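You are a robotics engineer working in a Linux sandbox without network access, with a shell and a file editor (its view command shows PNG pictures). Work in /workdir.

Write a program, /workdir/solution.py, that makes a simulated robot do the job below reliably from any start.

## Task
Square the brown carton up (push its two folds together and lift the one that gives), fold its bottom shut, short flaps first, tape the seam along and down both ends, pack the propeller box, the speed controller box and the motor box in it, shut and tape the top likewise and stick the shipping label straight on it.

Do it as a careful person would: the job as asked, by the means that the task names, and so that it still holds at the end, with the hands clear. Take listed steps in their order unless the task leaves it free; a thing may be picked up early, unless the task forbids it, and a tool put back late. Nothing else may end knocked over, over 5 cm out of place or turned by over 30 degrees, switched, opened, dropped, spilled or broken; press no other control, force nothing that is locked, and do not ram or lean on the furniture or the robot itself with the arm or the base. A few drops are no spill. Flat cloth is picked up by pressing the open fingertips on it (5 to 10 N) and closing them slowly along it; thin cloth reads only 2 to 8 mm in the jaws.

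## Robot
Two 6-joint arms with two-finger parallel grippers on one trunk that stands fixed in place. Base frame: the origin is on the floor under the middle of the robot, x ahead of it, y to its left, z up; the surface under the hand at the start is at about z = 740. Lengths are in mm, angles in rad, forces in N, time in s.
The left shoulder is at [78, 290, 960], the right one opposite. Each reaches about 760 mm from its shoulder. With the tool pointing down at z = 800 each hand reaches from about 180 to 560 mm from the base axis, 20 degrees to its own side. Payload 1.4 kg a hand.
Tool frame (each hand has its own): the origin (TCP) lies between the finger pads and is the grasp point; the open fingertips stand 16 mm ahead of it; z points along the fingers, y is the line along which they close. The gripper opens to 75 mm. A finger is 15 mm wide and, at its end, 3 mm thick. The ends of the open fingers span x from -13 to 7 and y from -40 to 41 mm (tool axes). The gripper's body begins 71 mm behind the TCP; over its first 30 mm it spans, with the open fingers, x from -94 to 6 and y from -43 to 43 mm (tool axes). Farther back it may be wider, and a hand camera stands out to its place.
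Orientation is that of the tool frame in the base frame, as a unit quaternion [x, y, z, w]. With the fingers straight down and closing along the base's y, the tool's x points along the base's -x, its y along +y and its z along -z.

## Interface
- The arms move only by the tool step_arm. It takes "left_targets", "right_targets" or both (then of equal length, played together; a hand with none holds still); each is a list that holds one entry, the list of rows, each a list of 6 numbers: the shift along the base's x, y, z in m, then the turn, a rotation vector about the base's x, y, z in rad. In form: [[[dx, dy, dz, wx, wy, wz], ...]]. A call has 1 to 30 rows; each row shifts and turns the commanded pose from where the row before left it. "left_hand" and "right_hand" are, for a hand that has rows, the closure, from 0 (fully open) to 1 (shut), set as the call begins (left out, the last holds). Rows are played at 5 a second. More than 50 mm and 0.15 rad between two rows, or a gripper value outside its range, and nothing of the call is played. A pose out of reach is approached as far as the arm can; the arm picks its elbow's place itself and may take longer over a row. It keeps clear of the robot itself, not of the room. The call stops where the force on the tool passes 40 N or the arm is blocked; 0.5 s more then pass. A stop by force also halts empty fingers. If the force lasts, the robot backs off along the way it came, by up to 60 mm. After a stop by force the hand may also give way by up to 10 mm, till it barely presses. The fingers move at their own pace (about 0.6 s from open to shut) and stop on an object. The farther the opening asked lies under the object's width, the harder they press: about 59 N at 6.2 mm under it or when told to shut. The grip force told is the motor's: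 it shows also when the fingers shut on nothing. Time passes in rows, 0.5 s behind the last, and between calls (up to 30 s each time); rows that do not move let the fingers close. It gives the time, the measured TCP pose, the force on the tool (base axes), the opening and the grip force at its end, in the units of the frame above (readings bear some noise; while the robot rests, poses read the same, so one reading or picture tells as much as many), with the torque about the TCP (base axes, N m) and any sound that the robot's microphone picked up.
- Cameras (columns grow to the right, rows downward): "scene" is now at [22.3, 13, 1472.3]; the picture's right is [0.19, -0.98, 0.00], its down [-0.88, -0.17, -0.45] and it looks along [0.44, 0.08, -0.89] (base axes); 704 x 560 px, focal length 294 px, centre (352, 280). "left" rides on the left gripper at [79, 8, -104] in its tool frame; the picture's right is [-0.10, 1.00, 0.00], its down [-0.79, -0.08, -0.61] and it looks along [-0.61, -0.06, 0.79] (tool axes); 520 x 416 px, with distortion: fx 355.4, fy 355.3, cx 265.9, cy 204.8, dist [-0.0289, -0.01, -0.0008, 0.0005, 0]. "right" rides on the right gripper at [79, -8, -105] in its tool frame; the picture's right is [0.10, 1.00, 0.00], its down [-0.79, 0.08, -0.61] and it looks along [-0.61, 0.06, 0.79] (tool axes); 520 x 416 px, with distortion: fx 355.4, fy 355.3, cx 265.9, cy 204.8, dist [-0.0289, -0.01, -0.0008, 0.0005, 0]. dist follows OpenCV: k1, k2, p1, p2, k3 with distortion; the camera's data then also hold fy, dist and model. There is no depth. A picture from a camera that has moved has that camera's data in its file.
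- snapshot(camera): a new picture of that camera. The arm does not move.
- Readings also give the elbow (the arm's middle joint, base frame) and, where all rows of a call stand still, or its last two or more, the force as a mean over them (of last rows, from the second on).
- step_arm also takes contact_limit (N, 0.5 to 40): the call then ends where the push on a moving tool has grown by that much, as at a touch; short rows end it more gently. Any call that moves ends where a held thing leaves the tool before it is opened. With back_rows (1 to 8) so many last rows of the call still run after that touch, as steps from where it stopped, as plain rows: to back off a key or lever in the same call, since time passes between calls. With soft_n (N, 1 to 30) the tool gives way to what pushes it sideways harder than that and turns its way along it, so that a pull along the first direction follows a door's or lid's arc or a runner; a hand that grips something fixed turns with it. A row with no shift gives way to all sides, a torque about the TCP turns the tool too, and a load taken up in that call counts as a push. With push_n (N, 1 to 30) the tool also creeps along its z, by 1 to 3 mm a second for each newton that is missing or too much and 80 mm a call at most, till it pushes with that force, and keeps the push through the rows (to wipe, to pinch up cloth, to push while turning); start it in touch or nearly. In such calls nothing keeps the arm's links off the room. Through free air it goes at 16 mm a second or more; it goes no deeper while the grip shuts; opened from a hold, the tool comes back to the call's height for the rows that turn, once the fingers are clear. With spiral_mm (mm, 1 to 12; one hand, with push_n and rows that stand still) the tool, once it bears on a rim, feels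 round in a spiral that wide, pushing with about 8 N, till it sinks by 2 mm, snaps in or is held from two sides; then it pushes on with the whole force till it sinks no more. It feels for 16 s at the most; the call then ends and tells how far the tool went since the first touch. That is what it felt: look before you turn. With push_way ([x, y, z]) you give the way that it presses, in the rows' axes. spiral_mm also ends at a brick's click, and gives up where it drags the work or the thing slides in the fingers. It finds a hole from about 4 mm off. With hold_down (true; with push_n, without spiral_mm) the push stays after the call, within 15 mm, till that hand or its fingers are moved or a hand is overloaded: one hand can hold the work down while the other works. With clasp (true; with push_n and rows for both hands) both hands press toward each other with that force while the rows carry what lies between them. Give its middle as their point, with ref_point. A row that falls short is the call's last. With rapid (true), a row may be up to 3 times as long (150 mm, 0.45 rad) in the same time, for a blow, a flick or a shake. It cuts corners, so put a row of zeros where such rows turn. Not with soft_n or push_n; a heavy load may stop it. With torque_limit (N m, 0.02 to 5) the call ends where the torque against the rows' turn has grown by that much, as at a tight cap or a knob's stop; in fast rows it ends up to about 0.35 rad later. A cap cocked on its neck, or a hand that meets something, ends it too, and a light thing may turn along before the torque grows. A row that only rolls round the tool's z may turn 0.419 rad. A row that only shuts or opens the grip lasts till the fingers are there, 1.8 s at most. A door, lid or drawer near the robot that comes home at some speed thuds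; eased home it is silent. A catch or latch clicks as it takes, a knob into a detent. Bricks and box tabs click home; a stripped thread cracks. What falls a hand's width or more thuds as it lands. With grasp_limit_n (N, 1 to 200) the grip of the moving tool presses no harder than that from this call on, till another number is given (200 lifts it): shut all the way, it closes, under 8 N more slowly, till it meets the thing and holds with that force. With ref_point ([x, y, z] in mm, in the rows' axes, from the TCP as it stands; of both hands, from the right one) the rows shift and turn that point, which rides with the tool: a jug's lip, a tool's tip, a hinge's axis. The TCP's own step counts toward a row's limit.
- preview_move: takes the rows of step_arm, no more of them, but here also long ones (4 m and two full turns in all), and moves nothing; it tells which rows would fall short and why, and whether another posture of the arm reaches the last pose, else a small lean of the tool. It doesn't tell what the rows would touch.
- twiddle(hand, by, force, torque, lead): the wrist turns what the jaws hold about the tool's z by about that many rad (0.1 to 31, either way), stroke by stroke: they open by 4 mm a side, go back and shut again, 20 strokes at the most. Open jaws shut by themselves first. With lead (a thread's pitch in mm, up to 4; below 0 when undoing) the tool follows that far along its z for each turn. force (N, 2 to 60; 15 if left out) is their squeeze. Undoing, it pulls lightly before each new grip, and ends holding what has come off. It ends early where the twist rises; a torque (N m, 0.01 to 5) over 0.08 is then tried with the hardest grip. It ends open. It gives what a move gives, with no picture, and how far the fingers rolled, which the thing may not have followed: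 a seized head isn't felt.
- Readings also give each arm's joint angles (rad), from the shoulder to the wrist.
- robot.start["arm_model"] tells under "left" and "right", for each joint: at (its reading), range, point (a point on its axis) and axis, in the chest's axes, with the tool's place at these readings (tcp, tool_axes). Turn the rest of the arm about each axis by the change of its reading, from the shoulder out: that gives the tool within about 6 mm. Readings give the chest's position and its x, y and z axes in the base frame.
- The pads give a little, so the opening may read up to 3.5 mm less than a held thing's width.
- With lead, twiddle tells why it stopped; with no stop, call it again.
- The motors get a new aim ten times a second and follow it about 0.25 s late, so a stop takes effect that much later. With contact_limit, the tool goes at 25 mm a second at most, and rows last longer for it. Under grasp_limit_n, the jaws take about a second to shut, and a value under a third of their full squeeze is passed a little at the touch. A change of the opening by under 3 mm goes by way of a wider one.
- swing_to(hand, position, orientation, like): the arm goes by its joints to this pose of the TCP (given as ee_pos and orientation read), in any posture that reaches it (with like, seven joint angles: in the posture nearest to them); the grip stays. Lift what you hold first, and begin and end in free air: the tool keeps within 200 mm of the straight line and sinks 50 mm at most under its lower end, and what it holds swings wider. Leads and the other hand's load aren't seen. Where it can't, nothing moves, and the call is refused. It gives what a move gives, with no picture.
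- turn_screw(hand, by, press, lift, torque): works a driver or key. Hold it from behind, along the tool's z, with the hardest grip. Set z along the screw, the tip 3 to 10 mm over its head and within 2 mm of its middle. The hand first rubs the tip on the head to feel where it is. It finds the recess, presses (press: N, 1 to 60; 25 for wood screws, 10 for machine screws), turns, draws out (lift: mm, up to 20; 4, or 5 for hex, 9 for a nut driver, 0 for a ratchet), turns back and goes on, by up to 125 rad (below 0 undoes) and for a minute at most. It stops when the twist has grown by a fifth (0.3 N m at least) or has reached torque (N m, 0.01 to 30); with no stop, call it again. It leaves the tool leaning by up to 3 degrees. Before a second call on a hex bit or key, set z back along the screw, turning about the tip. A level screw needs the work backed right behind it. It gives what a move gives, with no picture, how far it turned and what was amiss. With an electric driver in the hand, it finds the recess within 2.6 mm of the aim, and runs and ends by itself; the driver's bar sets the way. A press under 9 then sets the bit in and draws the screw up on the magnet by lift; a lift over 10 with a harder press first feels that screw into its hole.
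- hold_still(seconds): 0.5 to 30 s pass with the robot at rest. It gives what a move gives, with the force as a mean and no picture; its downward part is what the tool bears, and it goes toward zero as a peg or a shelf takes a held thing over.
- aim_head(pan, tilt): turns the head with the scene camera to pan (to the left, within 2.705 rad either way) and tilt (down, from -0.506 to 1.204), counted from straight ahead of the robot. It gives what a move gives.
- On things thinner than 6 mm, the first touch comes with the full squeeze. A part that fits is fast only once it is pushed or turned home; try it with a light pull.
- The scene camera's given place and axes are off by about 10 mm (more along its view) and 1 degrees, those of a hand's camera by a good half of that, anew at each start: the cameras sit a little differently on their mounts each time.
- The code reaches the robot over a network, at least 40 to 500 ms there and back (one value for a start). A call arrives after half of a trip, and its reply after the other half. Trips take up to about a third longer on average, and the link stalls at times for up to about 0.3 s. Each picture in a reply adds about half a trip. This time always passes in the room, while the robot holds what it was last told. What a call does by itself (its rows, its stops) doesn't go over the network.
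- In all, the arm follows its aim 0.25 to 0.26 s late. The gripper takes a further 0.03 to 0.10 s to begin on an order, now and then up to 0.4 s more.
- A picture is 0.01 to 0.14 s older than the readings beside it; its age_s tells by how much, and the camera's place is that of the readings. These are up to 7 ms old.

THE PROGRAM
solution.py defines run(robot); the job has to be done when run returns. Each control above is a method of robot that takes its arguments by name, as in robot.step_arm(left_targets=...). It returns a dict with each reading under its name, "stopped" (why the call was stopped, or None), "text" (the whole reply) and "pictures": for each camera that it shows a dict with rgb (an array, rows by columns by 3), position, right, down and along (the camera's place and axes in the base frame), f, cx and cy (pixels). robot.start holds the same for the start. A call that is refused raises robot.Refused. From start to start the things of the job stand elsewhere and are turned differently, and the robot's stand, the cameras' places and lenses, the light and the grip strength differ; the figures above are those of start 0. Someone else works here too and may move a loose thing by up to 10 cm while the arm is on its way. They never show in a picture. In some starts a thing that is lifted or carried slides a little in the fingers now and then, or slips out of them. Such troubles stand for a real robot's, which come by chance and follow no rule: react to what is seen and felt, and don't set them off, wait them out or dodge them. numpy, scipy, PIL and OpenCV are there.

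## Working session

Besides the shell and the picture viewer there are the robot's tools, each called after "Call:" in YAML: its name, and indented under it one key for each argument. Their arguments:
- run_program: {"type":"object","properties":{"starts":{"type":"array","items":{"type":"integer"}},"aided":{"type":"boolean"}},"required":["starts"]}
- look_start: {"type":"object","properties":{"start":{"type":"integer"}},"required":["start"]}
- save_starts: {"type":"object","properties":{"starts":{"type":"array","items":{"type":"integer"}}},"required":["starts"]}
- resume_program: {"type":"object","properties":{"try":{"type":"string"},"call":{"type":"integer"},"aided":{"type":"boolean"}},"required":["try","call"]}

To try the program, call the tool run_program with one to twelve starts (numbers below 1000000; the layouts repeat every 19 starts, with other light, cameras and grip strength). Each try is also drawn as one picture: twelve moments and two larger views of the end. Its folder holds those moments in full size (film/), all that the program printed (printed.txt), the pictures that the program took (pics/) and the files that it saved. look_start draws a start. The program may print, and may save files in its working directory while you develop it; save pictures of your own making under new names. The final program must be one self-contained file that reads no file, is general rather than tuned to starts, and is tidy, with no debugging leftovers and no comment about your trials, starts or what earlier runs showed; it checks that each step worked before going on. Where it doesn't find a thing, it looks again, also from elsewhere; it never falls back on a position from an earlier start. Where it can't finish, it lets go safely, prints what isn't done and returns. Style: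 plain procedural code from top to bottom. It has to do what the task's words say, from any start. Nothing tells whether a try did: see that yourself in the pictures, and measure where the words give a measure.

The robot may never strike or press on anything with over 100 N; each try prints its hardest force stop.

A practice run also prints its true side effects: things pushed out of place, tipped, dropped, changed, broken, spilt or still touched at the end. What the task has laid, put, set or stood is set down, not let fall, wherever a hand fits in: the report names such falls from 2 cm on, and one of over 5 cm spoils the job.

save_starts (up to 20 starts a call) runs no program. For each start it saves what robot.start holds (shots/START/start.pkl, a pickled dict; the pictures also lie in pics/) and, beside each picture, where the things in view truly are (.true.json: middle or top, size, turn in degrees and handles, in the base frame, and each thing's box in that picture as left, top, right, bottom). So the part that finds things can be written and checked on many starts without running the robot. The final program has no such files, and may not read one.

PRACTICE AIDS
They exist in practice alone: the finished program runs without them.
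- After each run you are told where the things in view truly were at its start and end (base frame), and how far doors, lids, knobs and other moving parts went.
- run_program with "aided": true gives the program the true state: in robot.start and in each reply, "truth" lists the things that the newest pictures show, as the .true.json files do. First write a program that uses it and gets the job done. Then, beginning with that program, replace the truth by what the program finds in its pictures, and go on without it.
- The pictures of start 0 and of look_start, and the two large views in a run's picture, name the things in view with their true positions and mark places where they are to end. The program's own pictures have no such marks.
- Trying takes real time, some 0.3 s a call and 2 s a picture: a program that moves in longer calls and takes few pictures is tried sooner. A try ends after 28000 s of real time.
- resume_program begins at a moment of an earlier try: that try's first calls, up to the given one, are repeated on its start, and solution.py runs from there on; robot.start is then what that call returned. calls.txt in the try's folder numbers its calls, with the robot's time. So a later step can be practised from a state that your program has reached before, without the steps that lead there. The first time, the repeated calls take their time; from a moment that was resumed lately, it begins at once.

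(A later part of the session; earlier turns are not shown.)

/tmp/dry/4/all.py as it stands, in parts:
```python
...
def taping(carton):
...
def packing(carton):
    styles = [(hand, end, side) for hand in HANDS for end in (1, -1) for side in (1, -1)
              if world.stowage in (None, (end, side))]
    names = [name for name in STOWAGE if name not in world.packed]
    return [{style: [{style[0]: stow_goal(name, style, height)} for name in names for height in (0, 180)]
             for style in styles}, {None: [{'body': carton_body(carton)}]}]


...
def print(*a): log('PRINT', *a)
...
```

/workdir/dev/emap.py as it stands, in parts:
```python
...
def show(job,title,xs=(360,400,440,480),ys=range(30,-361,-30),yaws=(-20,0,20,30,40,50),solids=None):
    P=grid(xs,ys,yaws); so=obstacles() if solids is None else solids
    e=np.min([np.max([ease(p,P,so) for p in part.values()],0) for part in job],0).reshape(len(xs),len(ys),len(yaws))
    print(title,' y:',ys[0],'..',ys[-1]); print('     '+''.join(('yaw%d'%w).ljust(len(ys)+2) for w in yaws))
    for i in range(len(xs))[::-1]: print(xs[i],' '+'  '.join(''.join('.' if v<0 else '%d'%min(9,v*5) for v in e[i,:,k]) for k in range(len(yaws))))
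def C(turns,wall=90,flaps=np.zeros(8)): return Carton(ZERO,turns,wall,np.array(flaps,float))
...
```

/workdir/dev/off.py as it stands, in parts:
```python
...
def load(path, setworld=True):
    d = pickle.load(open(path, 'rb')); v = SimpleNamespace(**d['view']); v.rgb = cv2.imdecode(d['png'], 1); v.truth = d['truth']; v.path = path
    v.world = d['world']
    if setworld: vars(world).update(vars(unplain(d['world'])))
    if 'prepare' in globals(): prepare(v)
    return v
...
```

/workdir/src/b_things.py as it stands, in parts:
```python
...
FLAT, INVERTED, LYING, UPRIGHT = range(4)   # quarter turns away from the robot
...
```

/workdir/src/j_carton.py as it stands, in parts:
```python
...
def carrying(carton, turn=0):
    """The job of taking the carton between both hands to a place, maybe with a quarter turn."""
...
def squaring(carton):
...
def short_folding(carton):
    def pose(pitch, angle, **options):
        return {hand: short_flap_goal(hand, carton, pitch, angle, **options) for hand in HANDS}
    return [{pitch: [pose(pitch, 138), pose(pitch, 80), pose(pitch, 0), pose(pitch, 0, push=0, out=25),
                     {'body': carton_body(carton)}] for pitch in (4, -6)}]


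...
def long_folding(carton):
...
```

```bash
cd /workdir && cat src/e_vision.py src/f_finding.py
```

```text
# ------------------------------------------------------------------ seeing

# The ranges of hue, saturation and brightness; the table's brightness is 1.
COLOURS = {'card': ((25, 45), (.2, .85), (.08, 2)), 'tape': ((22, 38), (.54, 1), (.15, 2)),
           'red': ((-14, 11), (.33, 1), (.15, 2)), 'orange': ((11, 26), (.28, 1), (.2, 2)),
           'green': ((120, 170), (.22, 1), (.12, 2)), 'blue': ((198, 235), (.28, 1), (.27, 2)),
           'slate': ((180, 260), (.06, .36), (.08, .6)), 'dark': ((-60, 300), (0, .4), (0, .4)),
           'light': ((-60, 300), (0, .16), (.45, 3))}
HEAD_ERRORS = np.r_[8, 8, 12, [DEG] * 3]


def place_view(view, errors):
    """Give a view its camera's true position and axes, from the errors of its arm or head."""
    if view.camera == 'scene':
        view.p, view.R = view.read_p + errors[:3], view.read_R @ rotmat(errors[3:])
    else:
        p, R = true_pose(view.camera, view.q, view.load, errors)
        mount_p, mount_R = world.arms[view.camera].mount
        view.p, view.R = p + R @ (mount_p + errors[12:15]), R @ rotmat(errors[15:18]) @ mount_R
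    return view


def project(view, points):
    local = (points - view.p) @ view.R
    xy = local[..., :2] / np.maximum(local[..., 2:], 20)
    k1, k2, p1, p2 = view.dist
    r2 = np.minimum((xy ** 2).sum(-1, keepdims=True), 2)
    near = np.clip(xy, -1.5, 1.5)
    skew = 2 * near * (near @ [[p2], [p1]]) + r2 * [p2, p1]
    return (xy * (1 + k1 * r2 + k2 * r2 ** 2) + skew) * view.f + view.centre


def on_plane(view, pixel, z):
    """Where the ray through a pixel meets a height, lens distortion aside."""
    ray = view.R @ np.r_[(pixel - view.centre) / view.f, 1]
    return view.p + ray * (z - view.p[2]) / min(ray[2], -0.05)


def paint(mask, corners, value=1):
    hull = cv2.convexHull((16 * corners).astype(np.int32))
    cv2.fillConvexPoly(mask, hull, value, shift=4)


def silhouette(view, solids):
    mask = np.zeros(view.rgb.shape[:2], np.uint8)
    for solid in solids:
        paint(mask, project(view, solid))
    return mask > 0


def prepare(view):
    """Balance a view's colours on the grey table and mark what the robot hides."""
    pixels = view.rgb[::4, ::4].reshape(-1, 3).astype(float)
    grey = pixels[np.ptp(pixels, axis=1) <= 0.2 * pixels.max(1)]
    white = np.median(grey[grey.sum(1) >= np.percentile(grey.sum(1), 65)], 0)
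    view.image = (view.rgb / white).astype(np.float32)
    view.hsv = cv2.cvtColor(cv2.GaussianBlur(view.image, (0, 0), 0.6), cv2.COLOR_RGB2HSV)
    view.hsv[..., 0] = (view.hsv[..., 0] + 60) % 360 - 60
    hidden = silhouette(view, FIXTURES[:1] + 8 * AHEAD if view.camera == 'scene' else []).astype(np.uint8)
    for hand, spheres in view.arms.items():
        for sphere in spheres[:17] if hand == view.camera else spheres:
            if (sphere[:3] - view.p) @ view.R[:, 2] > sphere[3] + 25:
                across = np.linalg.svd((sphere[:3] - view.p)[None])[2][1:]
                paint(hidden, project(view, sphere[:3] + disc(ZERO, sphere[3], [0])[:, :2] @ across))
    view.hidden = hidden > 0
    return view


def take(camera):
    picture = world.robot.snapshot(camera=camera)['pictures'][camera]
    view = SimpleNamespace(
        camera=camera, rgb=picture['rgb'], read_p=np.array(picture['position'], float),
        read_R=np.array([picture[key] for key in ('right', 'down', 'along')], float).T,
        f=np.array([picture['f'], picture.get('fy', picture['f'])]),
        centre=np.array([picture['cx'], picture['cy']]), dist=picture.get('dist', np.zeros(4))[:4],
        arms={hand: spheres_now(hand) for hand in HANDS})
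    if camera == 'scene':
        return prepare(place_view(view, world.head_errors))
    arm = world.arms[camera]
    R = view.read_R @ arm.mount[1].T
    view.q = inverse_chain(camera, view.read_p - R @ arm.mount[0], R)[0] - BACKLASH * arm.drift
    view.load = joint_load(camera, view.q, arm.goal)
    return prepare(place_view(view, arm.errors))


def shows(view, colour):
    low, high = np.array(COLOURS[colour]).T
    return ((view.hsv >= low) & (view.hsv <= high)).all(-1)


def evidence(view, colour, alike=(), covers=()):
    """For each pixel 1 where it has the colour, -1 where it has not, and 0 where there is doubt."""
    found = shows(view, colour)
    doubt = np.where(found, silhouette(view, alike),
                     view.hidden | shows(view, 'dark') | silhouette(view, covers))
    if colour == 'slate':
        doubt |= view.hidden
    return np.where(doubt, 0, np.where(found, 1, -1)).astype(np.float32)


def blobs(view, marks, z, count=3):
    """The middles of the largest patches of evidence, as places at a height."""
    mask = cv2.morphologyEx((marks > 0).astype(np.uint8), cv2.MORPH_OPEN, np.ones((2, 2)))
    _, _, stats, middles = cv2.connectedComponentsWithStats(mask)
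    order = 1 + np.argsort(-stats[1:, 4])
    places = [on_plane(view, middles[i], z) for i in order if stats[i, 4] > 20]
    return [p[:2] for p in places if 150 < p[0] < 850 and -950 < p[1] < 520][:count]


def scorer(view, marks, around, reach, size=220):
    """A function that sums the evidence under solids, less their holes, near some points."""
    uv = project(view, (around.reshape(-1, 1, 3) + reach * (2 * CUBE - 1) * [1, 1, 0]).reshape(-1, 3))
    low, high = np.maximum(uv.min(0), 0), np.minimum(uv.max(0), marks.shape[::-1])
    scale = size / max(*(high - low), 10)
    patch = cv2.warpAffine(cv2.GaussianBlur(marks, (0, 0), 0.8), scale * np.c_[np.eye(2), -low], (size, size))

    def score(solids, holes=()):
        mask = np.zeros((size, size), np.uint8)
        for value, parts in ((1, solids), (0, holes)):
            for part in parts:
                paint(mask, (project(view, part) - low) * scale, value)
        return float(cv2.mean(patch, mask)[0] * cv2.countNonZero(mask)) / scale ** 2
    return score


def climb(score, x, steps, halvings=5):
    """The nearest peak of a score, by a pattern search."""
    x, steps = np.array(x, float), np.diag(np.array(steps, float))
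    best = score(x)
    for _ in range(halvings):
        for _ in range(12):
            before = best
            for step in np.vstack([steps, -steps]):
                value = score(x + step)
                if value > best:
                    best, x = value, x + step
            if best == before:
                break
        steps /= 2
    return x, best


def outline(view, solids, spacing):
    """Points along the silhouette of boxes: their box, its corners' weights and outward normals."""
    index, weights, normals = [], [], []
    corners = project(view, solids)
    for i, uv in enumerate(corners):
        hull = cv2.convexHull(uv.astype(np.float32), returnPoints=False)[:, 0]
        for a, b in zip(hull, np.roll(hull, 1)):
            run = uv[b] - uv[a]
            count = int(min(norm(run), 700) / spacing)
            t = (np.arange(count)[:, None] + 0.5) / max(count, 1)
            index += [i] * count
            weights += list((1 - t) * np.eye(8)[a] + t * np.eye(8)[b])
            normals += [unit(run[::-1] * [-1, 1])] * count
    index, weights, normals = np.array(index, int), np.reshape(weights, (-1, 8)), np.reshape(normals, (-1, 2))
    uv = project(view, (weights[:, None] @ solids[index])[:, 0])
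    covered = silhouette(view, solids)
    keep = ((uv > 6) & (uv < np.array(covered.shape[::-1]) - 7)).all(1)
    for distance in (2, 3.5, 6):
        x, y = np.round((uv + distance * normals) * keep[:, None]).astype(int).T
        keep &= ~covered[y, x] & ~view.hidden[y, x]
    return index[keep], weights[keep], normals[keep], uv[keep]


def card_edges(view, solids, reach):
    """Where the card really meets a light background along the outline of the boxes."""
    index, weights, normals, uv = outline(view, solids, 4 if view.camera == 'scene' else 8)
    t = np.arange(-reach - 4, reach + 4.1, 0.5)
    at = (np.vstack([uv, [0, 0]])[:, None] + t[:, None] * np.vstack([normals, [0, 0]])[:, None]).astype(np.float32)
    layers = np.dstack([view.image[..., 2], shows(view, 'card'), shows(view, 'light')]).astype(np.float32)
    blue, card, light = np.moveaxis(cv2.blur(cv2.remap(layers, at, None, cv2.INTER_LINEAR), (3, 1))[:-1], -1, 0)
    rise = blue[:, 9:-7] - blue[:, 7:-9]
    fits = (np.maximum(card[:, :-16], card[:, 3:-13]) > 0.6) & (light[:, 14:-2] > 0.6)
    score = rise * fits * (1 - 0.5 * np.abs(t[8:-8]) / reach)
    row, k = np.arange(len(uv)), 1 + score[:, 1:-1].argmax(1)
    a, b, c = (rise[row, k + d] for d in (-1, 0, 1))
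    offset = t[8 + k] + 0.5 * np.clip(0.5 * (a - c) / np.minimum(a - 2 * b + c, -1e-6), -1, 1)
    good = score[row, k] > 0.05
    return SimpleNamespace(view=view, index=index[good], weights=weights[good], normals=normals[good],
                           uv=(uv + offset[:, None] * normals)[good], sought=len(uv))


def edge_misses(edges, solids):
    """By how many pixels the boxes' outline misses each edge point."""
    points = (edges.weights[:, None] @ solids[edges.index])[:, 0]
    return ((project(edges.view, points) - edges.uv) * edges.normals).sum(1)


def softened(misses, scale=0.7):
    """Residuals in which gross misses count for little."""
    return np.sign(misses) * scale * np.sqrt(np.log1p((misses / scale) ** 2))


def viewpoints(hand, target, distances, room):
    """Many free poses from which the hand's camera has a target in view, and their joints."""
    random = np.random.default_rng(0)
    count = 1500
    R = (Rz(random.uniform(-180, 180, count)) @ Ry(-75 * random.uniform(0, 1, count))
         @ Rz(random.uniform(-180, 180, count)) @ DOWN)
    sight = R @ unit(np.array([-0.42, 0, 0.9]))
    p = target - sight * random.uniform(*distances, (count, 1)) - R @ world.arms[hand].mount[0]
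    q, margin = inverse_chain(hand, p, R)
    good = np.flatnonzero((margin > 0.2) & (sight[:, 2] < -0.55))
    spheres = arm_spheres(hand, q[good], 75)
    good = good[(clearance(spheres, np.concatenate([obstacles(), TABLE_TOP])) > room)
                & (sphere_gap(spheres, spheres_now(OTHER[hand])) > 60)]
    return [Goal(p[i], R[i], jaws=75.0) for i in good], q[good]


def spread_views(hand, target, count):
    """Poses that view a target with the arm in postures as unlike as can be, in a short tour."""
    goals, q = viewpoints(hand, target, (290, 400), 45)
    q = q * [1.5, 1.5, 1.5, 1, 1, 0.5]
    chosen = [norm(q - q.mean(0), axis=1).argmin()]
    while len(chosen) < count:
        chosen.append(norm(q[:, None] - q[chosen], axis=2).min(1).argmax())
    tour = [chosen.pop(0)]
    while chosen:
        tour.append(chosen.pop(np.abs(q[chosen] - q[tour[-1]])[:, 3:].sum(1).argmin()))
    return [goals[i] for i in tour]


def open_tips(view, errors):
    """Where the ends of the open fingers should lie in their own camera's picture."""
    p, R = true_pose(view.camera, view.q, view.load, errors)
    return project(view, p + grid([3.45], (39.65, -39.65), [16]) @ R.T)


def seen_tips(views):
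    """Where those ends do lie: they stay dark in all of a hand's pictures."""
    bright = np.percentile([view.image.max(2) for view in views], 75, axis=0).astype(np.float32)
    tips = []
    for middle in open_tips(views[0], world.arms[views[0].camera].errors):
        dark = cv2.resize(cv2.getRectSubPix(bright, (121, 161), tuple(middle)), None, fx=4, fy=4) < 0.5
        labels = cv2.connectedComponents(dark.astype(np.uint8))[1]
        y, x = np.nonzero(labels == np.bincount(labels[-1], dark[-1]).argmax())
        top = y < y.min() + 20
        tips.append(middle + (np.array([x[top].mean(), y[top].mean()]) + 0.5) / 4 - [60.5, 80.5])
    return np.array(tips)


def fit_errors(views):
    """The errors of both arms and of the head with which all views show one and the same carton."""
    shape = carton_slabs(world.carton._replace(place=ZERO))
    spread = np.r_[ARM_ERRORS, ARM_ERRORS, HEAD_ERRORS, 100, 100, 100]

    def assume(x):
        errors = dict(zip((*HANDS, 'scene', 'carton'), np.split(x * spread, (24, 48, 54))))
        for view in views:
            place_view(view, errors[view.camera])
        return errors, at_place(shape, world.carton.place + errors['carton'])

    def residuals(x):
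        errors, solids = assume(x)
        misses = np.concatenate([edge_misses(found, solids) for found in edges])
        tips_off = np.ravel([open_tips(own[hand][0], errors[hand]) - tips[hand] for hand in HANDS])
        return np.r_[x, 0.4 * softened(misses, reach / 2), 1.2 * softened(tips_off, 2 * reach)]

    own = {hand: [view for view in views if view.camera == hand] for hand in HANDS}
    tips = {hand: seen_tips(own[hand]) for hand in HANDS}
    edges, x = [], np.zeros(57)
    for view in views:
        score = scorer(view, evidence(view, 'card'), assume(x)[1], 100)
        shift = climb(lambda d: score(at_place(shape, world.carton.place + d[:3]) + d[3] * UP),
                      np.zeros(4), (16, 16, 4, 8))[0]
        edges.append(card_edges(view, at_place(shape, world.carton.place + shift[:3]) + shift[3] * UP, 10))
    for reach in (8, 4, 2):
        x = least_squares(residuals, x, max_nfev=8).x
        errors, solids = assume(x)
        edges = [card_edges(view, solids, reach + 1) for view in views]
    return errors, [np.abs(edge_misses(found, solids)) for found in edges]


# ------------------------------------------------------------------ finding the things

def looks_of(name):
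    """A thing's colour, its parts of that colour, its white parts, and how it may be turned."""
    if name in BOXES:
        length, width, height = BOXES[name]
        xs, ys, top = (-length / 2, length / 2), (-width / 2, width / 2), TABLE + height
        parts = [block(xs, (-0.1 * width, ys[1]), [top]), block(xs, ys, (top - height / 4, top))]
        parts += [block([x], ys, (TABLE, top)) for x in xs]
        stripe = block(xs, (-0.43 * width, -0.1 * width), [top])
        return BOX_COLOURS[name], parts, [stripe], range(-180, 180, 15)
    if name == 'tape gun':
        hub = disc((39, 9), 36, [GUN_HEIGHT + 24])
        handle = block((-152, -22), (-26.5, -6.5), (GUN_HEIGHT - 14, GUN_HEIGHT + 15))
        return 'red', [hub, handle], [], range(-180, 180, 12)
    if name == 'label feeder':
        return 'slate', [FEEDER], [LABEL], range(-75, 76, 15)
    return 'card', DRAWINGS, [], range(-40, 41, 8)


def brown_things(without):
    """The things of the carton's colour, as boxes."""
    solids = list(carton_slabs(world.carton)) if world.carton and without != 'carton' else []
    for name, parts in (('tape gun', GUN_SOLIDS[1:] + GUN_HEIGHT * UP), ('leaflet', np.array(DRAWINGS))):
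        if name in world.places and name != without:
            solids += list(at_place(parts, world.places[name]))
    return solids


def without_print(view, layer):
    size = 3 if view.camera == 'scene' else 9
    return cv2.morphologyEx(layer, cv2.MORPH_CLOSE, np.ones((size, size)))


def whiteness(view):
    """Evidence for white paper, which is brighter than the table around it."""
    level = (np.clip(view.image.max(2), 0, 2) * 127).astype(np.uint8)
    around = cv2.medianBlur(level, 61 if view.camera == 'scene' else 181) / 127
    white = without_print(view, view.image.min(2)) > 1.08 * around
    return np.where(view.hidden, 0, np.where(white, 1, -1)).astype(np.float32)


def find(view, name, near=None):
    """Where a thing is in a view, or None if it is not seen well enough."""
    colour, parts, whites, yaws = looks_of(name)
    marks = evidence(view, colour, brown_things(name) if colour == 'card' else (),
                     carton_slabs(world.carton) if world.carton else ())
    if name in BOXES:
        marks = without_print(view, marks)
    white = whiteness(view) if whites else 0 * marks

    def laid(place):
        return [at_place(part, place) for part in parts], [at_place(part, place) for part in whites]

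    def fit(starts, reach, steps):
        around = np.vstack([at_place(np.vstack(parts), place) for place in starts])
        coloured, blank = scorer(view, marks, around, reach), scorer(view, white, around, reach)

        def score(place):
            solids, holes = laid(place)
            return coloured(solids, holes) + (0.5 * blank(holes) if whites else 0)
        return [climb(score, start, steps, 4) for start in sorted(starts, key=score)[-4:]]

    anchor = parts[0].mean(0)
    fits = [] if near is None else fit([near], 60, (12, 12, 6))
    for middle in blobs(view, marks, anchor[2], 6 if name == 'leaflet' else 2):
        fits += fit([np.r_[middle - (Rz(yaw) @ anchor)[:2], yaw] for yaw in yaws], 30, (6, 6, 6))
    if not fits:
        return None
    place, score = fit([max(fits, key=lambda found: found[1])[0]], 12, (2, 2, 1))[0]
    solids = laid(place)[0]
    area = scorer(view, np.ones_like(marks), np.vstack(solids), 12)(solids)
    world.quality = score / max(area, 1)
    enough = 0.2 if name == 'leaflet' else 0.35
    return np.r_[place[:2], wrap(place[2])] if score > max(enough * area, 30) else None


def shift_carton(view, marks, belief):
    """The carton moved, with its shape as believed, to where it best fits a view; and its score."""
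    shape = carton_slabs(belief._replace(place=ZERO))
    starts = [belief.place]
    for middle in blobs(view, marks, shape[..., 2].mean(), 1):
        starts += [np.r_[middle, belief.place[2] + turn] for turn in range(-45, 46, 15)]
    patch = scorer(view, marks, np.vstack([at_place(shape, start) for start in starts]), 60, 300)

    def score(place):
        return patch(at_place(shape, place)) - 0.1 * norm(place - belief.place)
    fits = [climb(score, start, (12, 12, 6), 4) for start in (belief.place, max(starts, key=score))]
    place, best = max(fits, key=lambda found: found[1])
    return belief._replace(place=place), best


def find_carton(view, beliefs):
    """The carton's place and shape in a view, from the shapes that it may have; or None."""
    marks = evidence(view, 'card', brown_things('carton'))
    belief = max((shift_carton(view, marks, belief) for belief in beliefs), key=lambda found: found[1])[0]
    spread = np.r_[30, 30, 15, 10 if belief.wall > 4 else 0.3, np.where(np.abs(belief.flaps - 45) < 38, 10, 2)]
    patch = scorer(view, marks, carton_slabs(belief), 40)

    def shaped(x):
        x = x * spread
        return Carton(belief.place + x[:3], belief.turns, belief.wall + x[3], belief.flaps + x[4:])

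    x, score = climb(lambda x: patch(carton_slabs(shaped(x))) - 4 * x @ x, np.zeros(12),
                     [0.15] * 3 + [1] * 9, 3)
    for reach in (4, 2):
        edges = card_edges(view, carton_slabs(shaped(x)), reach)
        x = least_squares(lambda x: np.r_[x, 0.7 * softened(edge_misses(edges, carton_slabs(shaped(x))))],
                          x, max_nfev=8).x
    area = silhouette(view, carton_slabs(shaped(x))).sum()
    world.quality = score / max(area, 1), len(edges.uv), edges.sought
    return shaped(x) if score > 0.4 * area and len(edges.uv) > 15 else None
```

```bash
cd /workdir && cat dev/emap.py dev/off.py dev/top.py dev/build.sh dev/dall.sh dev/dry3.py dev/s2.sh; python3 -c "
import pickle,numpy as np
np.set_printoptions(precision=0,suppress=True,linewidth=200)
L=pickle.load(open('dev/layouts.pkl','rb'))
for k in sorted(L): print(k, {n[:6]:np.round(v).astype(int).tolist() for n,v in L[k].items()} if isinstance(L[k],dict) else L[k])
"
```

```text
"""ease maps; exec after off.py"""
world.places={}; world.carton=None; world.maybe=[]; world.packed=[]; world.stowage=None
world.arms={h:SimpleNamespace(errors=np.zeros(24)) for h in HANDS}
def show(job,title,xs=(360,400,440,480),ys=range(30,-361,-30),yaws=(-20,0,20,30,40,50),solids=None):
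    P=grid(xs,ys,yaws); so=obstacles() if solids is None else solids
    e=np.min([np.max([ease(p,P,so) for p in part.values()],0) for part in job],0).reshape(len(xs),len(ys),len(yaws))
    print(title,' y:',ys[0],'..',ys[-1]); print('     '+''.join(('yaw%d'%w).ljust(len(ys)+2) for w in yaws))
    for i in range(len(xs))[::-1]: print(xs[i],' '+'  '.join(''.join('.' if v<0 else '%d'%min(9,v*5) for v in e[i,:,k]) for k in range(len(yaws))))
def C(turns,wall=90,flaps=np.zeros(8)): return Carton(ZERO,turns,wall,np.array(flaps,float))
def why(poses,place,solids=None):
    place=np.array(place,float); so=obstacles() if solids is None else solids
    for k,pose in enumerate(poses):
        o=[]; A=[]; B=[]
        for h in HANDS:
            if h in pose:
                g=placed(pose[h],place); q,m=solve(h,g); aims=q+outer_torques(chain(h,q),g)/STIFFNESS; S=arm_spheres(h,q,g.jaws,g.cargo); Sa=arm_spheres(h,aims,g.jaws); A.append(S); B.append(Sa)
                mm=np.minimum(q-LOWEST,HIGHEST-q); ma=np.minimum(aims-LOWEST,HIGHEST-aims); gs=gaps(S[:-3],so)
                o.append('%s m%.2f J%d %.2f aimJ%d %.2f gap %.0f(#%d) aimfix %.0f self %.0f'%(h[0],m,mm.argmin()+1,mm.min(),ma.argmin()+1,ma.min(),gs.min(),gs.argmin(),gaps(Sa[:-3],FIXTURES).min(),sphere_gap(Sa[:-20],Sa[-6:])-10))
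        if len(A)==2: o.append('arms %.0f %.0f'%(sphere_gap(*A),sphere_gap(*B)))
        print(k,' | '.join(o))
"""offline: exec src + overlay in this namespace, load dumped views"""
import glob, os, sys, pickle
os.makedirs('/tmp/off', exist_ok=True); os.chdir('/tmp/off')
exec(compile(''.join(open(f).read() for f in sorted(glob.glob('/workdir/src/*.py')) + ['/workdir/dev/overlay.py']), 'src', 'exec'))
def load(path, setworld=True):
    d = pickle.load(open(path, 'rb')); v = SimpleNamespace(**d['view']); v.rgb = cv2.imdecode(d['png'], 1); v.truth = d['truth']; v.path = path
    v.world = d['world']
    if setworld: vars(world).update(vars(unplain(d['world'])))
    if 'prepare' in globals(): prepare(v)
    return v
def views(run, cam=''): return sorted(glob.glob('/workdir/runs/%s/views/*%s.pkl' % (run, cam)))
def mont(ims, cols, path='/tmp/m.png', w=None):
    if w: ims = [cv2.resize(i, (w, int(w * i.shape[0] / i.shape[1])), interpolation=cv2.INTER_AREA if w < i.shape[1] else cv2.INTER_CUBIC) for i in ims]
    H, W = max(i.shape[0] for i in ims), max(i.shape[1] for i in ims); out = np.zeros((H * -(-len(ims) // cols), W * cols, 3), np.uint8)
    for k, i in enumerate(ims): out[k // cols * H:k // cols * H + i.shape[0], k % cols * W:k % cols * W + i.shape[1]] = i
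    cv2.imwrite(path, out[..., ::-1])
S8 = (1, 2, 4, 6, 9, 12, 14, 18)
def calibrated(s):
    """views of run 042 with their calibrated cameras, moved into the true frame"""
    E = pickle.load(open('/workdir/dev/cal042.pkl', 'rb'))[s]; vs = [load(p) for p in views('042_start%d' % s)]
    L = {e[0]: e for e in pickle.load(open('/workdir/runs/042_start%d/log.pkl' % s, 'rb'))}; dev.truth = {}
    c = np.r_[E['true'][:2], 0]; R = Rz(-E['carton'][2])
    for v in vs:
        if v.camera != 'scene': v.q = v.q - BACKLASH * L[v.n][4][v.camera][2]
        place_view(v, E[v.camera]); v.p = c + R @ (v.p - c - E['carton'] * [1, 1, 0]); v.R = R @ v.R; dev.truth.update(v.truth)
    return vs
def ortho(v, place, z, half, k=3, R=None):
    g = np.stack(np.meshgrid(np.arange(-half[0] * k, half[0] * k), -np.arange(-half[1] * k, half[1] * k)), -1) / k
    P = np.dstack([g, 0 * g[..., 0]]); P = at_place((P if R is None else P @ R.T) + np.array(z if np.ndim(z) else [0, 0, z]), place)
    return cv2.remap(v.rgb, project(v, P).astype(np.float32), None, cv2.INTER_CUBIC)
def ticks(im, k, step=10):
    im = im.copy(); h, w = im.shape[:2]
    for t in range(-300, 301, step):
        c = (255, 255, 0) if t % 50 == 0 else (0, 255, 255); l = 14 if t % 50 == 0 else 7
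        for y in (0, h // 2 - l // 2, h - l): cv2.line(im, (int(w // 2 + t * k), y), (int(w // 2 + t * k), y + l), c)
        for x in (0, w // 2 - l // 2, w - l): cv2.line(im, (x, int(h // 2 + t * k)), (x + l, int(h // 2 + t * k)), c)
    return im
"""top-down maps; exec after off.py"""
import json
def layout(s):
    truth = {t['name']: t for f in sorted(glob.glob('/workdir/shots/%d/pics/*.true.json' % s)) for t in json.load(open(f))['things']}
    dev.truth = truth
    places = {n: true_place(n) for n in (*BOXES, 'tape gun', 'label feeder', 'leaflet')}
    c = true_carton(truth, Carton(np.array([400, -200, 0.]), FLAT, 2.0, np.zeros(8)))[0]
    return places, c
COL = {'propeller box': (255, 140, 0), 'speed controller box': (0, 170, 60), 'motor box': (40, 80, 255), 'tape gun': (230, 0, 0), 'label feeder': (90, 90, 120), 'leaflet': (170, 170, 170)}
def topmap(places, carton, spheres=(), title='', k=.36):
    im = np.full((int(830 * k), int(1300 * k), 3), 255, np.uint8)
    def uv(P): P = np.asarray(P); return np.stack([(520 - P[..., 1]) * k, (900 - P[..., 0]) * k], -1)
    def poly(P, c, fill=True):
        h = cv2.convexHull((16 * uv(P)).astype(np.int32))
        cv2.fillConvexPoly(im, h, c, cv2.LINE_AA, 4) if fill else cv2.polylines(im, [h], True, c, 1, cv2.LINE_AA, 4)
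    for x in range(200, 900, 100): cv2.line(im, (0, int((900 - x) * k)), (im.shape[1], int((900 - x) * k)), (225, 225, 225) if x != 400 else (170, 200, 255))
    for y in range(-700, 600, 100): cv2.line(im, (int((520 - y) * k), 0), (int((520 - y) * k), im.shape[0]), (225, 225, 225) if y else (170, 200, 255))
    poly(FIXTURES[0], (60, 60, 60))
    for n, p in places.items():
        if p is not None:
            for s in solids_of(n, p): poly(s, COL[n])
    if carton:
        for s in carton_slabs(carton): poly(s, (150, 110, 50), False)
    for S in spheres:
        for s in S: cv2.circle(im, tuple(int(v) for v in uv(s[:3])), int(s[3] * k), (0, 0, 0) if s[2] < 860 else (190, 190, 255), 1)
    cv2.putText(im, title, (3, 14), 0, .5, (0, 0, 0)); cv2.rectangle(im, (0, 0), (im.shape[1] - 1, im.shape[0] - 1), (0, 0, 0))
    return im
#!/bin/bash
# build.sh            -> final solution.py ;  build.sh x.py -> dev solution with overlay and x.py
cd /workdir; if [ -z "$1" ]; then cat src/*.py > solution.py; else cat src/*.py dev/overlay.py "$@" > solution.py; fi; python3 -m py_compile solution.py; date
#!/bin/bash
# dall.sh seed layouts...
export OMP_NUM_THREADS=1 OPENBLAS_NUM_THREADS=1; seed=$1; shift; printf '%s\n' "$@" | xargs -P2 -I{} python3 /workdir/dev/dry3.py {} $seed 2>&1 | cut -c1-230
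"""dry3.py layout [seed]: whole job with ideal arms and eyes; log /tmp/dry/N/out.txt, map /tmp/dry/N/map.png"""
import sys,pickle,os,glob,time,numpy as np
s0=int(sys.argv[1]); seed=int(sys.argv[2]) if len(sys.argv)>2 else 0; D='/tmp/dry/%d'%s0; os.makedirs(D,exist_ok=True); os.chdir(D); STOP=99
exec(compile(''.join(open(f).read() for f in sorted(glob.glob('/workdir/src/*.py'))+['/workdir/dev/overlay.py','/workdir/dev/x2.py','/workdir/dev/top.py']),'all','exec'))
open('all.py','w').write(''.join(open(f).read() for f in sorted(glob.glob('/workdir/src/*.py'))+['/workdir/dev/overlay.py','/workdir/dev/x2.py']))
dev.dry=True; st=pickle.load(open('/workdir/shots/%d/start.pkl'%s0,'rb')); rng=np.random.default_rng(seed); maps=[]
class Robot:
    class Refused(Exception): pass
    def __init__(s): s.start=st; s.r=dict(st)
    def step_arm(s,**k):
        s.r['time']+=.2*max(len(k.get(h+'_targets',[[]])[0]) for h in HANDS)+1; dev.n+=1
        return dict(s.r,heard='rip, rip, rip, snap')
    def __getattr__(s,n): return lambda **k: dict(s.r)
start(Robot()); dev.width={}; dev.bad=[]
def readings(h): return world.arms[h].wanted
def opening(h): g=world.arms[h].goal; return max(g.jaws,g.cargo.width-1.5,dev.width.get(h,0))
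_pick=pick
def pick(name,hand,grasp):
    dev.last=name; dev.width[hand]=holding(name,grasp).cargo.width-1.5; _pick(name,hand,grasp); dev.width={}
def take(camera): dev.views+=1; return SimpleNamespace(camera=camera)
def find(view,name,near=None): return near
def find_carton(view,beliefs):
    world.quality=0; c=beliefs[0]; maps.append(topmap(world.places,c,title=str(dev.n),k=.28))
    return c._replace(place=c.place+rng.normal(0,1,3)*[4,4,1.5]*(seed>0))
def make_sure_of_carton(): pass
def check_tape(): pass
def check_packed(*a): pass
def check_label(*a): pass
_p2=play
def play(paths,goals,rest):
    n=max(len(p) for p in paths.values()); S={h:arm_spheres(h,paths[h][np.minimum(np.arange(n),len(paths[h])-1),:6],max(goals[h].jaws,goals[h].cargo.width),goals[h].cargo) if h in paths else spheres_now(h)[None] for h in HANDS}
    _p2(paths,goals,rest); out=[]
    for h in paths:
        for name,so in [(n,solids_of(n,p)) for n,p in world.places.items()]+[('fix',FIXTURES)]:
            g=gaps(S[h][:,:-2],so).min()
            if g<6 and name!=getattr(dev,'last',0): out.append('%s-%s %.0f'%(h[0],name,g))
        for name,so in (('carton',carton_slabs(world.carton)),('table',TABLE_TOP)):
            g=gaps(S[h][:,4:-2],so).min()
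            if g<0: log('         near',h[0],name,'%.0f'%g,np.unravel_index(gaps(S[h][:,4:-2],so).argmin(),S[h][:,4:-2].shape[:2])[1]+4)
    g=sphere_gap(S['left'],S['right']).min()
    if g<10: out.append('arms %.0f'%g)
    if out: log('         HIT',*out); dev.bad+=out
pl,cp=pickle.load(open('/workdir/dev/layouts.pkl','rb'))[s0]; world.places=dict(pl); world.carton=Carton(cp,FLAT,2.0,np.zeros(8)); world.gun_home=pl['tape gun']
world.front=max(obstacles('leaflet')[len(FIXTURES):].reshape(-1,3)[:,0].min(),190)
if seed:
    for h in HANDS: world.arms[h].errors=rng.normal(0,1,24)*ARM_ERRORS
t=time.time(); res='OK'; maps.append(topmap(world.places,world.carton,title='start',k=.28))
for k,(name,step) in list(enumerate(STEPS))[1:]:
    log('STEP',k,name)
    try: step()
    except Exception as e: log(traceback.format_exc()); res='FAIL %s: %r'%(name,e); pickle.dump(plain(world),open('world.pkl','wb')); break
_out.flush(); T=open('out.txt').read()
sys.stdout.write('%d %s cpu %.0f sim %.0f calls %d views %d carries %d picks %d %s\n'%(s0,res,time.time()-t,world.reply['time'],dev.n,dev.views,T.count('>> carry'),T.count('>> pick'),sorted(set(dev.bad))[:6]))
maps.append(topmap(world.places,world.carton,[spheres_now(h) for h in HANDS],title='end',k=.28)); maps+=[maps[0]*0]*(-len(maps)%5)
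cv2.imwrite('map.png',np.vstack([np.hstack(maps[i:i+5]) for i in range(0,len(maps),5)])[...,::-1])
#!/bin/bash
# short log: only steps, carries, seen/true, prints
dev/sum.sh $1 ${2:-130} | grep -v "FIND\|ease max\|relocate\|<< put_aside\|CHECKPOINT\|>> put_aside"
0 ({'propeller box': array([365., 155., -93.]), 'speed controller box': array([222., 278.,   2.]), 'motor box': array([237., 108., -65.]), 'tape gun': array([ 389., -441.,   10.]), 'label feeder': array([501., 150.,   0.]), 'leaflet': array([ 602., -150.,    0.])}, array([ 365., -150.,   -0.]))
1 ({'propeller box': array([ 469.,   75., -103.]), 'speed controller box': array([396., 284.,  81.]), 'motor box': array([327.,  28.,  -6.]), 'tape gun': array([ 538., -473.,  -13.]), 'label feeder': array([583., 205.,  -3.]), 'leaflet': array([736., -69.,   6.])}, array([ 492., -210.,   -3.]))
2 ({'propeller box': array([415., 105., -93.]), 'speed controller box': array([299., 194.,  64.]), 'motor box': array([341.,  30., -88.]), 'tape gun': array([ 439., -491.,   10.]), 'label feeder': array([551., 100.,   0.]), 'leaflet': array([ 652., -200.,    0.])}, array([ 440., -221.,   -0.]))
3 ({'propeller box': array([486.,  44., 111.]), 'speed controller box': array([393., 200., -30.]), 'motor box': array([359.,  25., -96.]), 'tape gun': array([ 594., -562.,    3.]), 'label feeder': array([620.,  76.,   7.]), 'leaflet': array([ 616., -240.,    6.])}, array([ 390., -251.,    0.]))
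4 ({'propeller box': array([349., 124.,  92.]), 'speed controller box': array([263.,  57.,   8.]), 'motor box': array([263., -31., -71.]), 'tape gun': array([ 401., -543.,   11.]), 'label feeder': array([509.,  48.,  16.]), 'leaflet': array([ 623., -282.,    3.])}, array([ 346., -271.,   26.]))
5 ({'propeller box': array([ 445.,  117., -127.]), 'speed controller box': array([306., 222., 121.]), 'motor box': array([ 292.,   31., -178.]), 'tape gun': array([ 413., -485.,   13.]), 'label feeder': array([586.,  96.,   6.]), 'leaflet': array([ 683., -143.,    1.])}, array([ 444., -202.,  -30.]))
6 ({'propeller box': array([ 245.,  144., -178.]), 'speed controller box': array([414., 236.,  -4.]), 'motor box': array([ 306.,  309., -148.]), 'tape gun': array([ 339., -524.,   15.]), 'label feeder': array([413.,  86.,  22.]), 'leaflet': array([577., -88.,  -4.])}, array([ 367., -180.,   40.]))
7 ({'propeller box': array([365.,   5., -93.]), 'speed controller box': array([335., 151., 175.]), 'motor box': array([234., -67.,  27.]), 'tape gun': array([ 389., -591.,   10.]), 'label feeder': array([501.,   0.,   0.]), 'leaflet': array([ 602., -300.,    0.])}, array([ 365., -300.,   -0.]))
8 ({'propeller box': array([ 415.,  168., -102.]), 'speed controller box': array([304., 232., -63.]), 'motor box': array([303., 137., -79.]), 'tape gun': array([ 435., -454.,   -7.]), 'label feeder': array([572., 156., -22.]), 'leaflet': array([ 656., -149.,  -11.])}, array([ 389., -132.,   28.]))
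9 ({'propeller box': array([362., 176., -31.]), 'speed controller box': array([236., 198., 112.]), 'motor box': array([272.,  28.,  32.]), 'tape gun': array([ 382., -567.,   28.]), 'label feeder': array([528.,  56.,  25.]), 'leaflet': array([ 583., -330.,   -2.])}, array([ 332., -268.,  -25.]))
10 ({'propeller box': array([369.,  12., -87.]), 'speed controller box': array([240., 165.,  73.]), 'motor box': array([291.,  59.,  96.]), 'tape gun': array([ 450., -567.,    3.]), 'label feeder': array([498.,  16.,  13.]), 'leaflet': array([ 612., -178.,    0.])}, array([ 338., -285.,   -7.]))
11 ({'propeller box': array([499., 305.,   0.]), 'speed controller box': array([380., 321.,  89.]), 'motor box': array([ 390.,   92., -101.]), 'tape gun': array([ 553., -443.,   -1.]), 'label feeder': array([530., 139.,   9.]), 'leaflet': array([725., -61.,  -4.])}, array([ 487., -194.,    4.]))
12 ({'propeller box': array([ 448.,    3., -177.]), 'speed controller box': array([314., 217., 131.]), 'motor box': array([298.,  75.,  31.]), 'tape gun': array([ 445., -522.,   10.]), 'label feeder': array([467., 165., -17.]), 'leaflet': array([ 661., -130.,    7.])}, array([ 397., -257.,   18.]))
13 ({'propeller box': array([278., 204.,  -5.]), 'speed controller box': array([349., 105.,  49.]), 'motor box': array([240., -21., 166.]), 'tape gun': array([ 389., -541.,   10.]), 'label feeder': array([501.,  50.,   0.]), 'leaflet': array([ 602., -250.,    0.])}, array([ 365., -250.,   -0.]))
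14 ({'propeller box': array([496.,  69.,  72.]), 'speed controller box': array([389., 152.,  54.]), 'motor box': array([344., -13.,  53.]), 'tape gun': array([ 484., -592.,   23.]), 'label feeder': array([620.,  46.,   5.]), 'leaflet': array([ 729., -318.,   -6.])}, array([ 453., -342.,   16.]))
15 ({'propeller box': array([425., 171., 116.]), 'speed controller box': array([ 318.,  147., -105.]), 'motor box': array([326., -11., 154.]), 'tape gun': array([ 489., -541.,   10.]), 'label feeder': array([601.,  50.,   0.]), 'leaflet': array([ 702., -250.,    0.])}, array([ 465., -250.,   -0.]))
16 ({'propeller box': array([ 390.,  176., -154.]), 'speed controller box': array([346., -17.,  61.]), 'motor box': array([568., 182., -75.]), 'tape gun': array([ 525., -586.,   19.]), 'label feeder': array([504.,  32.,  -2.]), 'leaflet': array([ 647., -207.,   -9.])}, array([ 463., -281.,  -19.]))
17 ({'propeller box': array([465., 155., -93.]), 'speed controller box': array([339., 308.,  96.]), 'motor box': array([381., 136., -17.]), 'tape gun': array([ 489., -441.,   10.]), 'label feeder': array([601., 150.,   0.]), 'leaflet': array([ 702., -150.,    0.])}, array([ 434., -107.,   -3.]))
18 ({'propeller box': array([397., 234., 100.]), 'speed controller box': array([304.,  22.,  97.]), 'motor box': array([ 273., -154.,  173.]), 'tape gun': array([ 399., -568.,   16.]), 'label feeder': array([511.,  68.,  16.]), 'leaflet': array([ 661., -230.,    2.])}, array([ 450., -270.,   -9.]))
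```

```bash
cd /workdir && cat > /tmp/w1.py <<'E'
exec(open('/workdir/dev/off.py').read()); exec(open('/workdir/dev/emap.py').read())
xs=(340,370,400,430,460,490); ys=range(30,-361,-30)
F=C(FLAT,2); 
show(squaring(F),'square (flat centre)',xs,ys,(-30,-20,-10,0,10,20,30))
for name,c in (('lying',C(0)),('inv',C(1,90,[90]*4+[0]*4)),('lying2',C(2,90,[90]*4+[0]*4))):
    for share in (0,1):
        job=[{s:[p for p in ps if p['share']==share] for s,ps in part.items()} for part in carrying(c,1)]
        show(job,'turn %s share %d'%(name,share),xs,ys,(-20,-10,0,10,20,30,40))
E
python3 /tmp/w1.py
```

```text
square (flat centre)  y: 30 .. -360
     yaw-30          yaw-20          yaw-10          yaw0            yaw10           yaw20           yaw30           
490  ..............  6666666652....  6666666666666.  66666666664...  66666663......  431...........  ..............
460  ....0.........  666666666663..  66666666666665  666666666664..  666666666.....  666652........  ..............
430  6666666530....  66666666666661  66666666666666  6666666666660.  6666666666....  66666663......  331...........
400  333333333640..  66666666666666  66666666666666  6666666666664.  66666666665...  666666663.....  ..............
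370  0000000003663.  44444445666666  66666666666666  66666666666660  666666666662..  1111111111....  ..............
340  00000000036665  00000001366666  66666666666666  66666666666662  555555555555..  ..............  ..............
turn lying share 0  y: 30 .. -360
     yaw-20          yaw-10          yaw0            yaw10           yaw20           yaw30           yaw40           
490  6666666666644.  6666666666....  66666666.2....  6666650.......  66626.........  664...........  1.............
460  66666666663...  6666666640....  66666640......  666661........  66602.........  664...........  3.............
430  6666666663....  66666665......  666666........  66664.........  666...........  614...........  4.............
400  664322465.....  66666660......  666664........  6666..........  466...........  1.1...........  4.............
370  11....03.....4  6643465....5..  666660...3....  4665..........  .11...0.......  ..............  ..............
340  ............02  30...1...133..  66666...36....  .034...41.....  ......3.......  ..............  ..............
turn lying share 1  y: 30 .. -360
     yaw-20          yaw-10          yaw0            yaw10           yaw20           yaw30           yaw40           
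490  066666641.....  6666666664....  66666662......  66665.........  660...........  ..............  ..............
460  36666666640...  6666666663....  66666662......  66665.........  663...........  ..............  ..............
430  466666666661..  6666666661....  66666661......  666660........  664...........  ..............  ..............
400  46666666664...  666666665.....  6666665.......  666661........  664...........  2.............  ..............
370  66666666662...  666666663.....  66666650......  666660........  6660..........  4.............  ..............
340  6666666664....  666666661.....  6666665.......  666661........  6662..........  61............  ..............
turn inv share 0  y: 30 .. -360
     yaw-20          yaw-10          yaw0            yaw10           yaw20           yaw30           yaw40           
490  6666666666650.  6666666666.3..  66666664......  6666634.......  66655.........  664...........  ..............
460  66666666663...  666666663.....  6666666.......  66666.2.......  66614.........  664...........  ..............
430  6666666661....  666666640.....  6666664.......  66666.........  666...........  642...........  ..............
400  666434564.....  6666666.......  666663........  66664.........  666...........  50............  0.............
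370  65200025....2.  6654563...3...  66666....0....  5664...0......  256...........  2.............  ..............
340  31....0.......  531124........  66666....1....  1352...3......  .13...........  ..............  ..............
turn inv share 1  y: 30 .. -360
     yaw-20          yaw-10          yaw0            yaw10           yaw20           yaw30           yaw40           
490  1566666651....  6666666665....  66666663......  66665.........  651...........  ..............  ..............
460  36666666664...  6666666664....  66666663......  666661........  663...........  ..............  ..............
430  466666666663..  6666666663....  66666661......  666661........  664...........  0.............  ..............
400  566666666651..  6666666662....  66666661......  666661........  6651..........  2.............  ..............
370  66666666664...  666666664.....  66666661......  666662........  6661..........  5.............  ..............
340  66666666662...  666666664.....  66666662......  666663........  6664..........  62............  ..............
turn lying2 share 0  y: 30 .. -360
     yaw-20          yaw-10          yaw0            yaw10           yaw20           yaw30           yaw40           
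490  6666666666644.  6666666666....  66666666.2....  6666650.......  66626.........  664...........  1.............
460  66666666663...  6666666640....  66666640......  666661........  66602.........  664...........  3.............
430  6666666663....  66666665......  666666........  66664.........  666...........  614...........  4.............
400  664322465.....  66666660......  666664........  6666..........  466...........  1.1...........  4.............
370  11....03.....4  6643465....5..  666660...3....  4665..........  .11...0.......  ..............  ..............
340  ............02  30...1...133..  66666...36....  .034...41.....  ......3.......  ..............  ..............
turn lying2 share 1  y: 30 .. -360
     yaw-20          yaw-10          yaw0            yaw10           yaw20           yaw30           yaw40           
490  2666666640....  66666666661...  66666664......  666650........  662...........  ..............  ..............
460  46666666663...  6666666665....  66666663......  666661........  664...........  ..............  ..............
430  566666666665..  6666666664....  66666664......  666662........  6650..........  0.............  ..............
400  666666666662..  6666666662....  66666664......  666663........  6661..........  3.............  ..............
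370  666666666651..  6666666662....  66666664......  666664........  6664..........  51............  ..............
340  66666666663...  6666666652....  66666664......  6666650.......  66650.........  63............  ..............
```

```bash
cd /workdir && cat > /tmp/w2.py <<'E'
exec(open('/workdir/dev/off.py').read()); exec(open('/workdir/dev/emap.py').read())
xs=(340,370,400,430,460,490); ys=range(30,-361,-30); Y=(-10,0,10,20,30,40,50)
I=C(1); U=C(3,90,[90]*4+[0]*4)
for n,c in (('inv',I),('up',U)):
    show(short_folding(c),'short '+n,xs,ys,Y); show(long_folding(c),'long '+n,xs,ys,Y); show(taping(c),'tape '+n,xs,ys,Y)
    show(carrying(c),'shift '+n,xs,ys,Y)
show(packing(U),'pack',xs,ys,Y)
E
python3 /tmp/w2.py
```

```text
short inv  y: 30 .. -360
     yaw-10          yaw0            yaw10           yaw20           yaw30           yaw40           yaw50           
490  011...........  666640........  110...........  ..............  ..............  ..............  ..............
460  666641........  6666662.......  66653.........  ..............  ..............  ..............  ..............
430  6666663.......  66666663......  6666641.......  21............  ..............  ..............  ..............
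400  66666664......  666666663.....  66666640......  66540.........  ..............  ..............  ..............
370  666666663.....  666666665.....  66666661......  666641........  10............  ..............  ..............
340  6666666662....  666666663.....  66666660......  666663........  6541..........  ..............  ..............
long inv  y: 30 .. -360
     yaw-10          yaw0            yaw10           yaw20           yaw30           yaw40           yaw50           
490  ..............  ...223563.....  224666666662..  66666666666661  66666666666666  66666666666665  6666666666665.
460  ..............  ...22466662...  2246666666663.  66666666666666  66666666666666  66666666666666  66666666666640
430  ......2330....  ..1235666664..  22566666666664  66666666666666  46666666666666  66666666554433  3444555554432.
400  .....223563...  ..22466666665.  24566666666666  34666666666666  24666665543322  12222332221110  .....000......
370  ....12346664..  ..235666666665  24566666666666  12466665443321  01111222100...  ..............  ..............
340  ....224666665.  ..256666666666  .1356665543322  .0112222110...  ..............  ..............  ..............
tape inv  y: 30 .. -360
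     yaw-10          yaw0            yaw10           yaw20           yaw30           yaw40           yaw50           
490  ..............  ..............  ..............  ..............  ..............  ......0.......  .3441.........
460  ..............  ..............  ..............  ..............  ..............  ......141.....  0444444.......
430  ..............  ..............  ..............  ..............  ..............  ...1344444....  .22244442.....
400  ..............  ..............  ..............  ..............  ..............  ..00003444....  ....000342....
370  ..............  ..............  ..............  ..............  .....000240...  .........14...  ........44....
340  ..............  ..............  ..............  ..............  ...........0..  ..........2...  .........0....
shift inv  y: 30 .. -360
     yaw-10          yaw0            yaw10           yaw20           yaw30           yaw40           yaw50           
490  66666666666666  66666666666666  66666666666666  666666666666..  6666666661....  666662........  ..............
460  66666666666666  66666666666666  66666666666666  6666666666664.  6666666666....  66666663......  210...........
430  66666666666666  66666666666666  66666666666666  6666666666666.  66666666665...  666666662.....  666662........
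400  66666666666666  66666666666666  66666666666666  6666666666666.  66666666666...  666666666.....  6666664.......
370  66666666666666  66666666666666  66666666666666  66666666666660  666666666662..  6666666664....  66666663......
340  66666666666666  66666666666666  66666666666666  66666666666661  666666666664..  6666666666....  555555530.....
short up  y: 30 .. -360
     yaw-10          yaw0            yaw10           yaw20           yaw30           yaw40           yaw50           
490  666651........  6666662.......  66666661......  ..............  ..............  ..............  ..............
460  6666663.......  66666663......  666666640.....  666653........  ..............  ..............  ..............
430  66666664......  666666664.....  66666664......  666664........  2220..........  ..............  ..............
400  666666665.....  6666666662....  666666640.....  666663........  6663..........  ..............  ..............
370  6666666664....  6666666661....  66666664......  6666641.......  6664..........  43............  ..............
340  6666666665....  6666666650....  66666664......  6666651.......  66642.........  54............  ..............
long up  y: 30 .. -360
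     yaw-10          yaw0            yaw10           yaw20           yaw30           yaw40           yaw50           
490  ..............  ...2235662....  2246666666650.  ..136666666664  ..036666666666  ..256666666666  .2345566666660
460  .......1......  ...224666650..  ..124666666661  ...03566666666  ...03556666666  ...00123445665  .......0011220
430  ......2343....  ..22356666662.  ....1366666666  ....0345666666  ......02234455  ...........000  ..............
400  .....2235661..  ....1356666662  .....035566666  .......1234456  ..............  ..............  ..............
370  ....223466662.  ......25666666  ........244566  .............0  ..............  ..............  ..............
340  .....035666662  ........256666  ............01  ..............  ..............  ..............  ..............
tape up  y: 30 .. -360
     yaw-10          yaw0            yaw10           yaw20           yaw30           yaw40           yaw50           
490  ..............  ..............  ..............  ..............  ..............  .1243334......  44444443......
460  ..............  ..............  ..............  ..............  ..............  .344444444....  444444442.....
430  ..............  ..............  ..............  ..............  ...0120.......  .1333333331...  000000000.....
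400  ..............  ..............  ..............  ..............  ...2222222....  ..............  ..............
370  ..............  ..............  ..............  .....00.......  ..............  ..............  ..............
340  ..............  ..............  ..............  ..............  ..............  ..............  ..............
shift up  y: 30 .. -360
     yaw-10          yaw0            yaw10           yaw20           yaw30           yaw40           yaw50           
490  66666666666666  66666666666666  66666666666666  6666666666661.  6666666665....  6666661.......  ..............
460  66666666666666  66666666666666  66666666666666  6666666666666.  66666666666...  66666666......  5541..........
430  66666666666666  66666666666666  66666666666666  66666666666664  666666666664..  6666666660....  6666662.......
400  66666666666666  66666666666666  66666666666666  66666666666666  666666666666..  6666666666....  55555554......
370  66666666666666  66666666666666  66666666666666  66666666666666  6666666666662.  22222222222...  000000000.....
340  66666666666666  66666666666666  66666666666666  66666666666666  2222222222222.  ..............  ..............
pack  y: 30 .. -360
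     yaw-10          yaw0            yaw10           yaw20           yaw30           yaw40           yaw50           
490  ..............  ..............  ..............  ..............  ..............  ..............  ..............
460  .......01110..  ..............  ...........011  ..........1233  .........134..  ........22....  ..............
430  ......14555443  .....123444344  ......02234455  .......0345555  ......024564..  ......2453....  .....141......
400  .......5666665  ....2556666666  ...02445556666  ....0244566665  .....14566650.  ....0356650...  ....2464......
370  2.....04666666  .....466666666  ..245666666666  ..034566666664  ...13466666542  ...03566664320  ...2466633210.
340  .....034666666  .....266666666  ...46666666666  .2456666666666  ..345666666654  ..145666665543  ..146666554432
```

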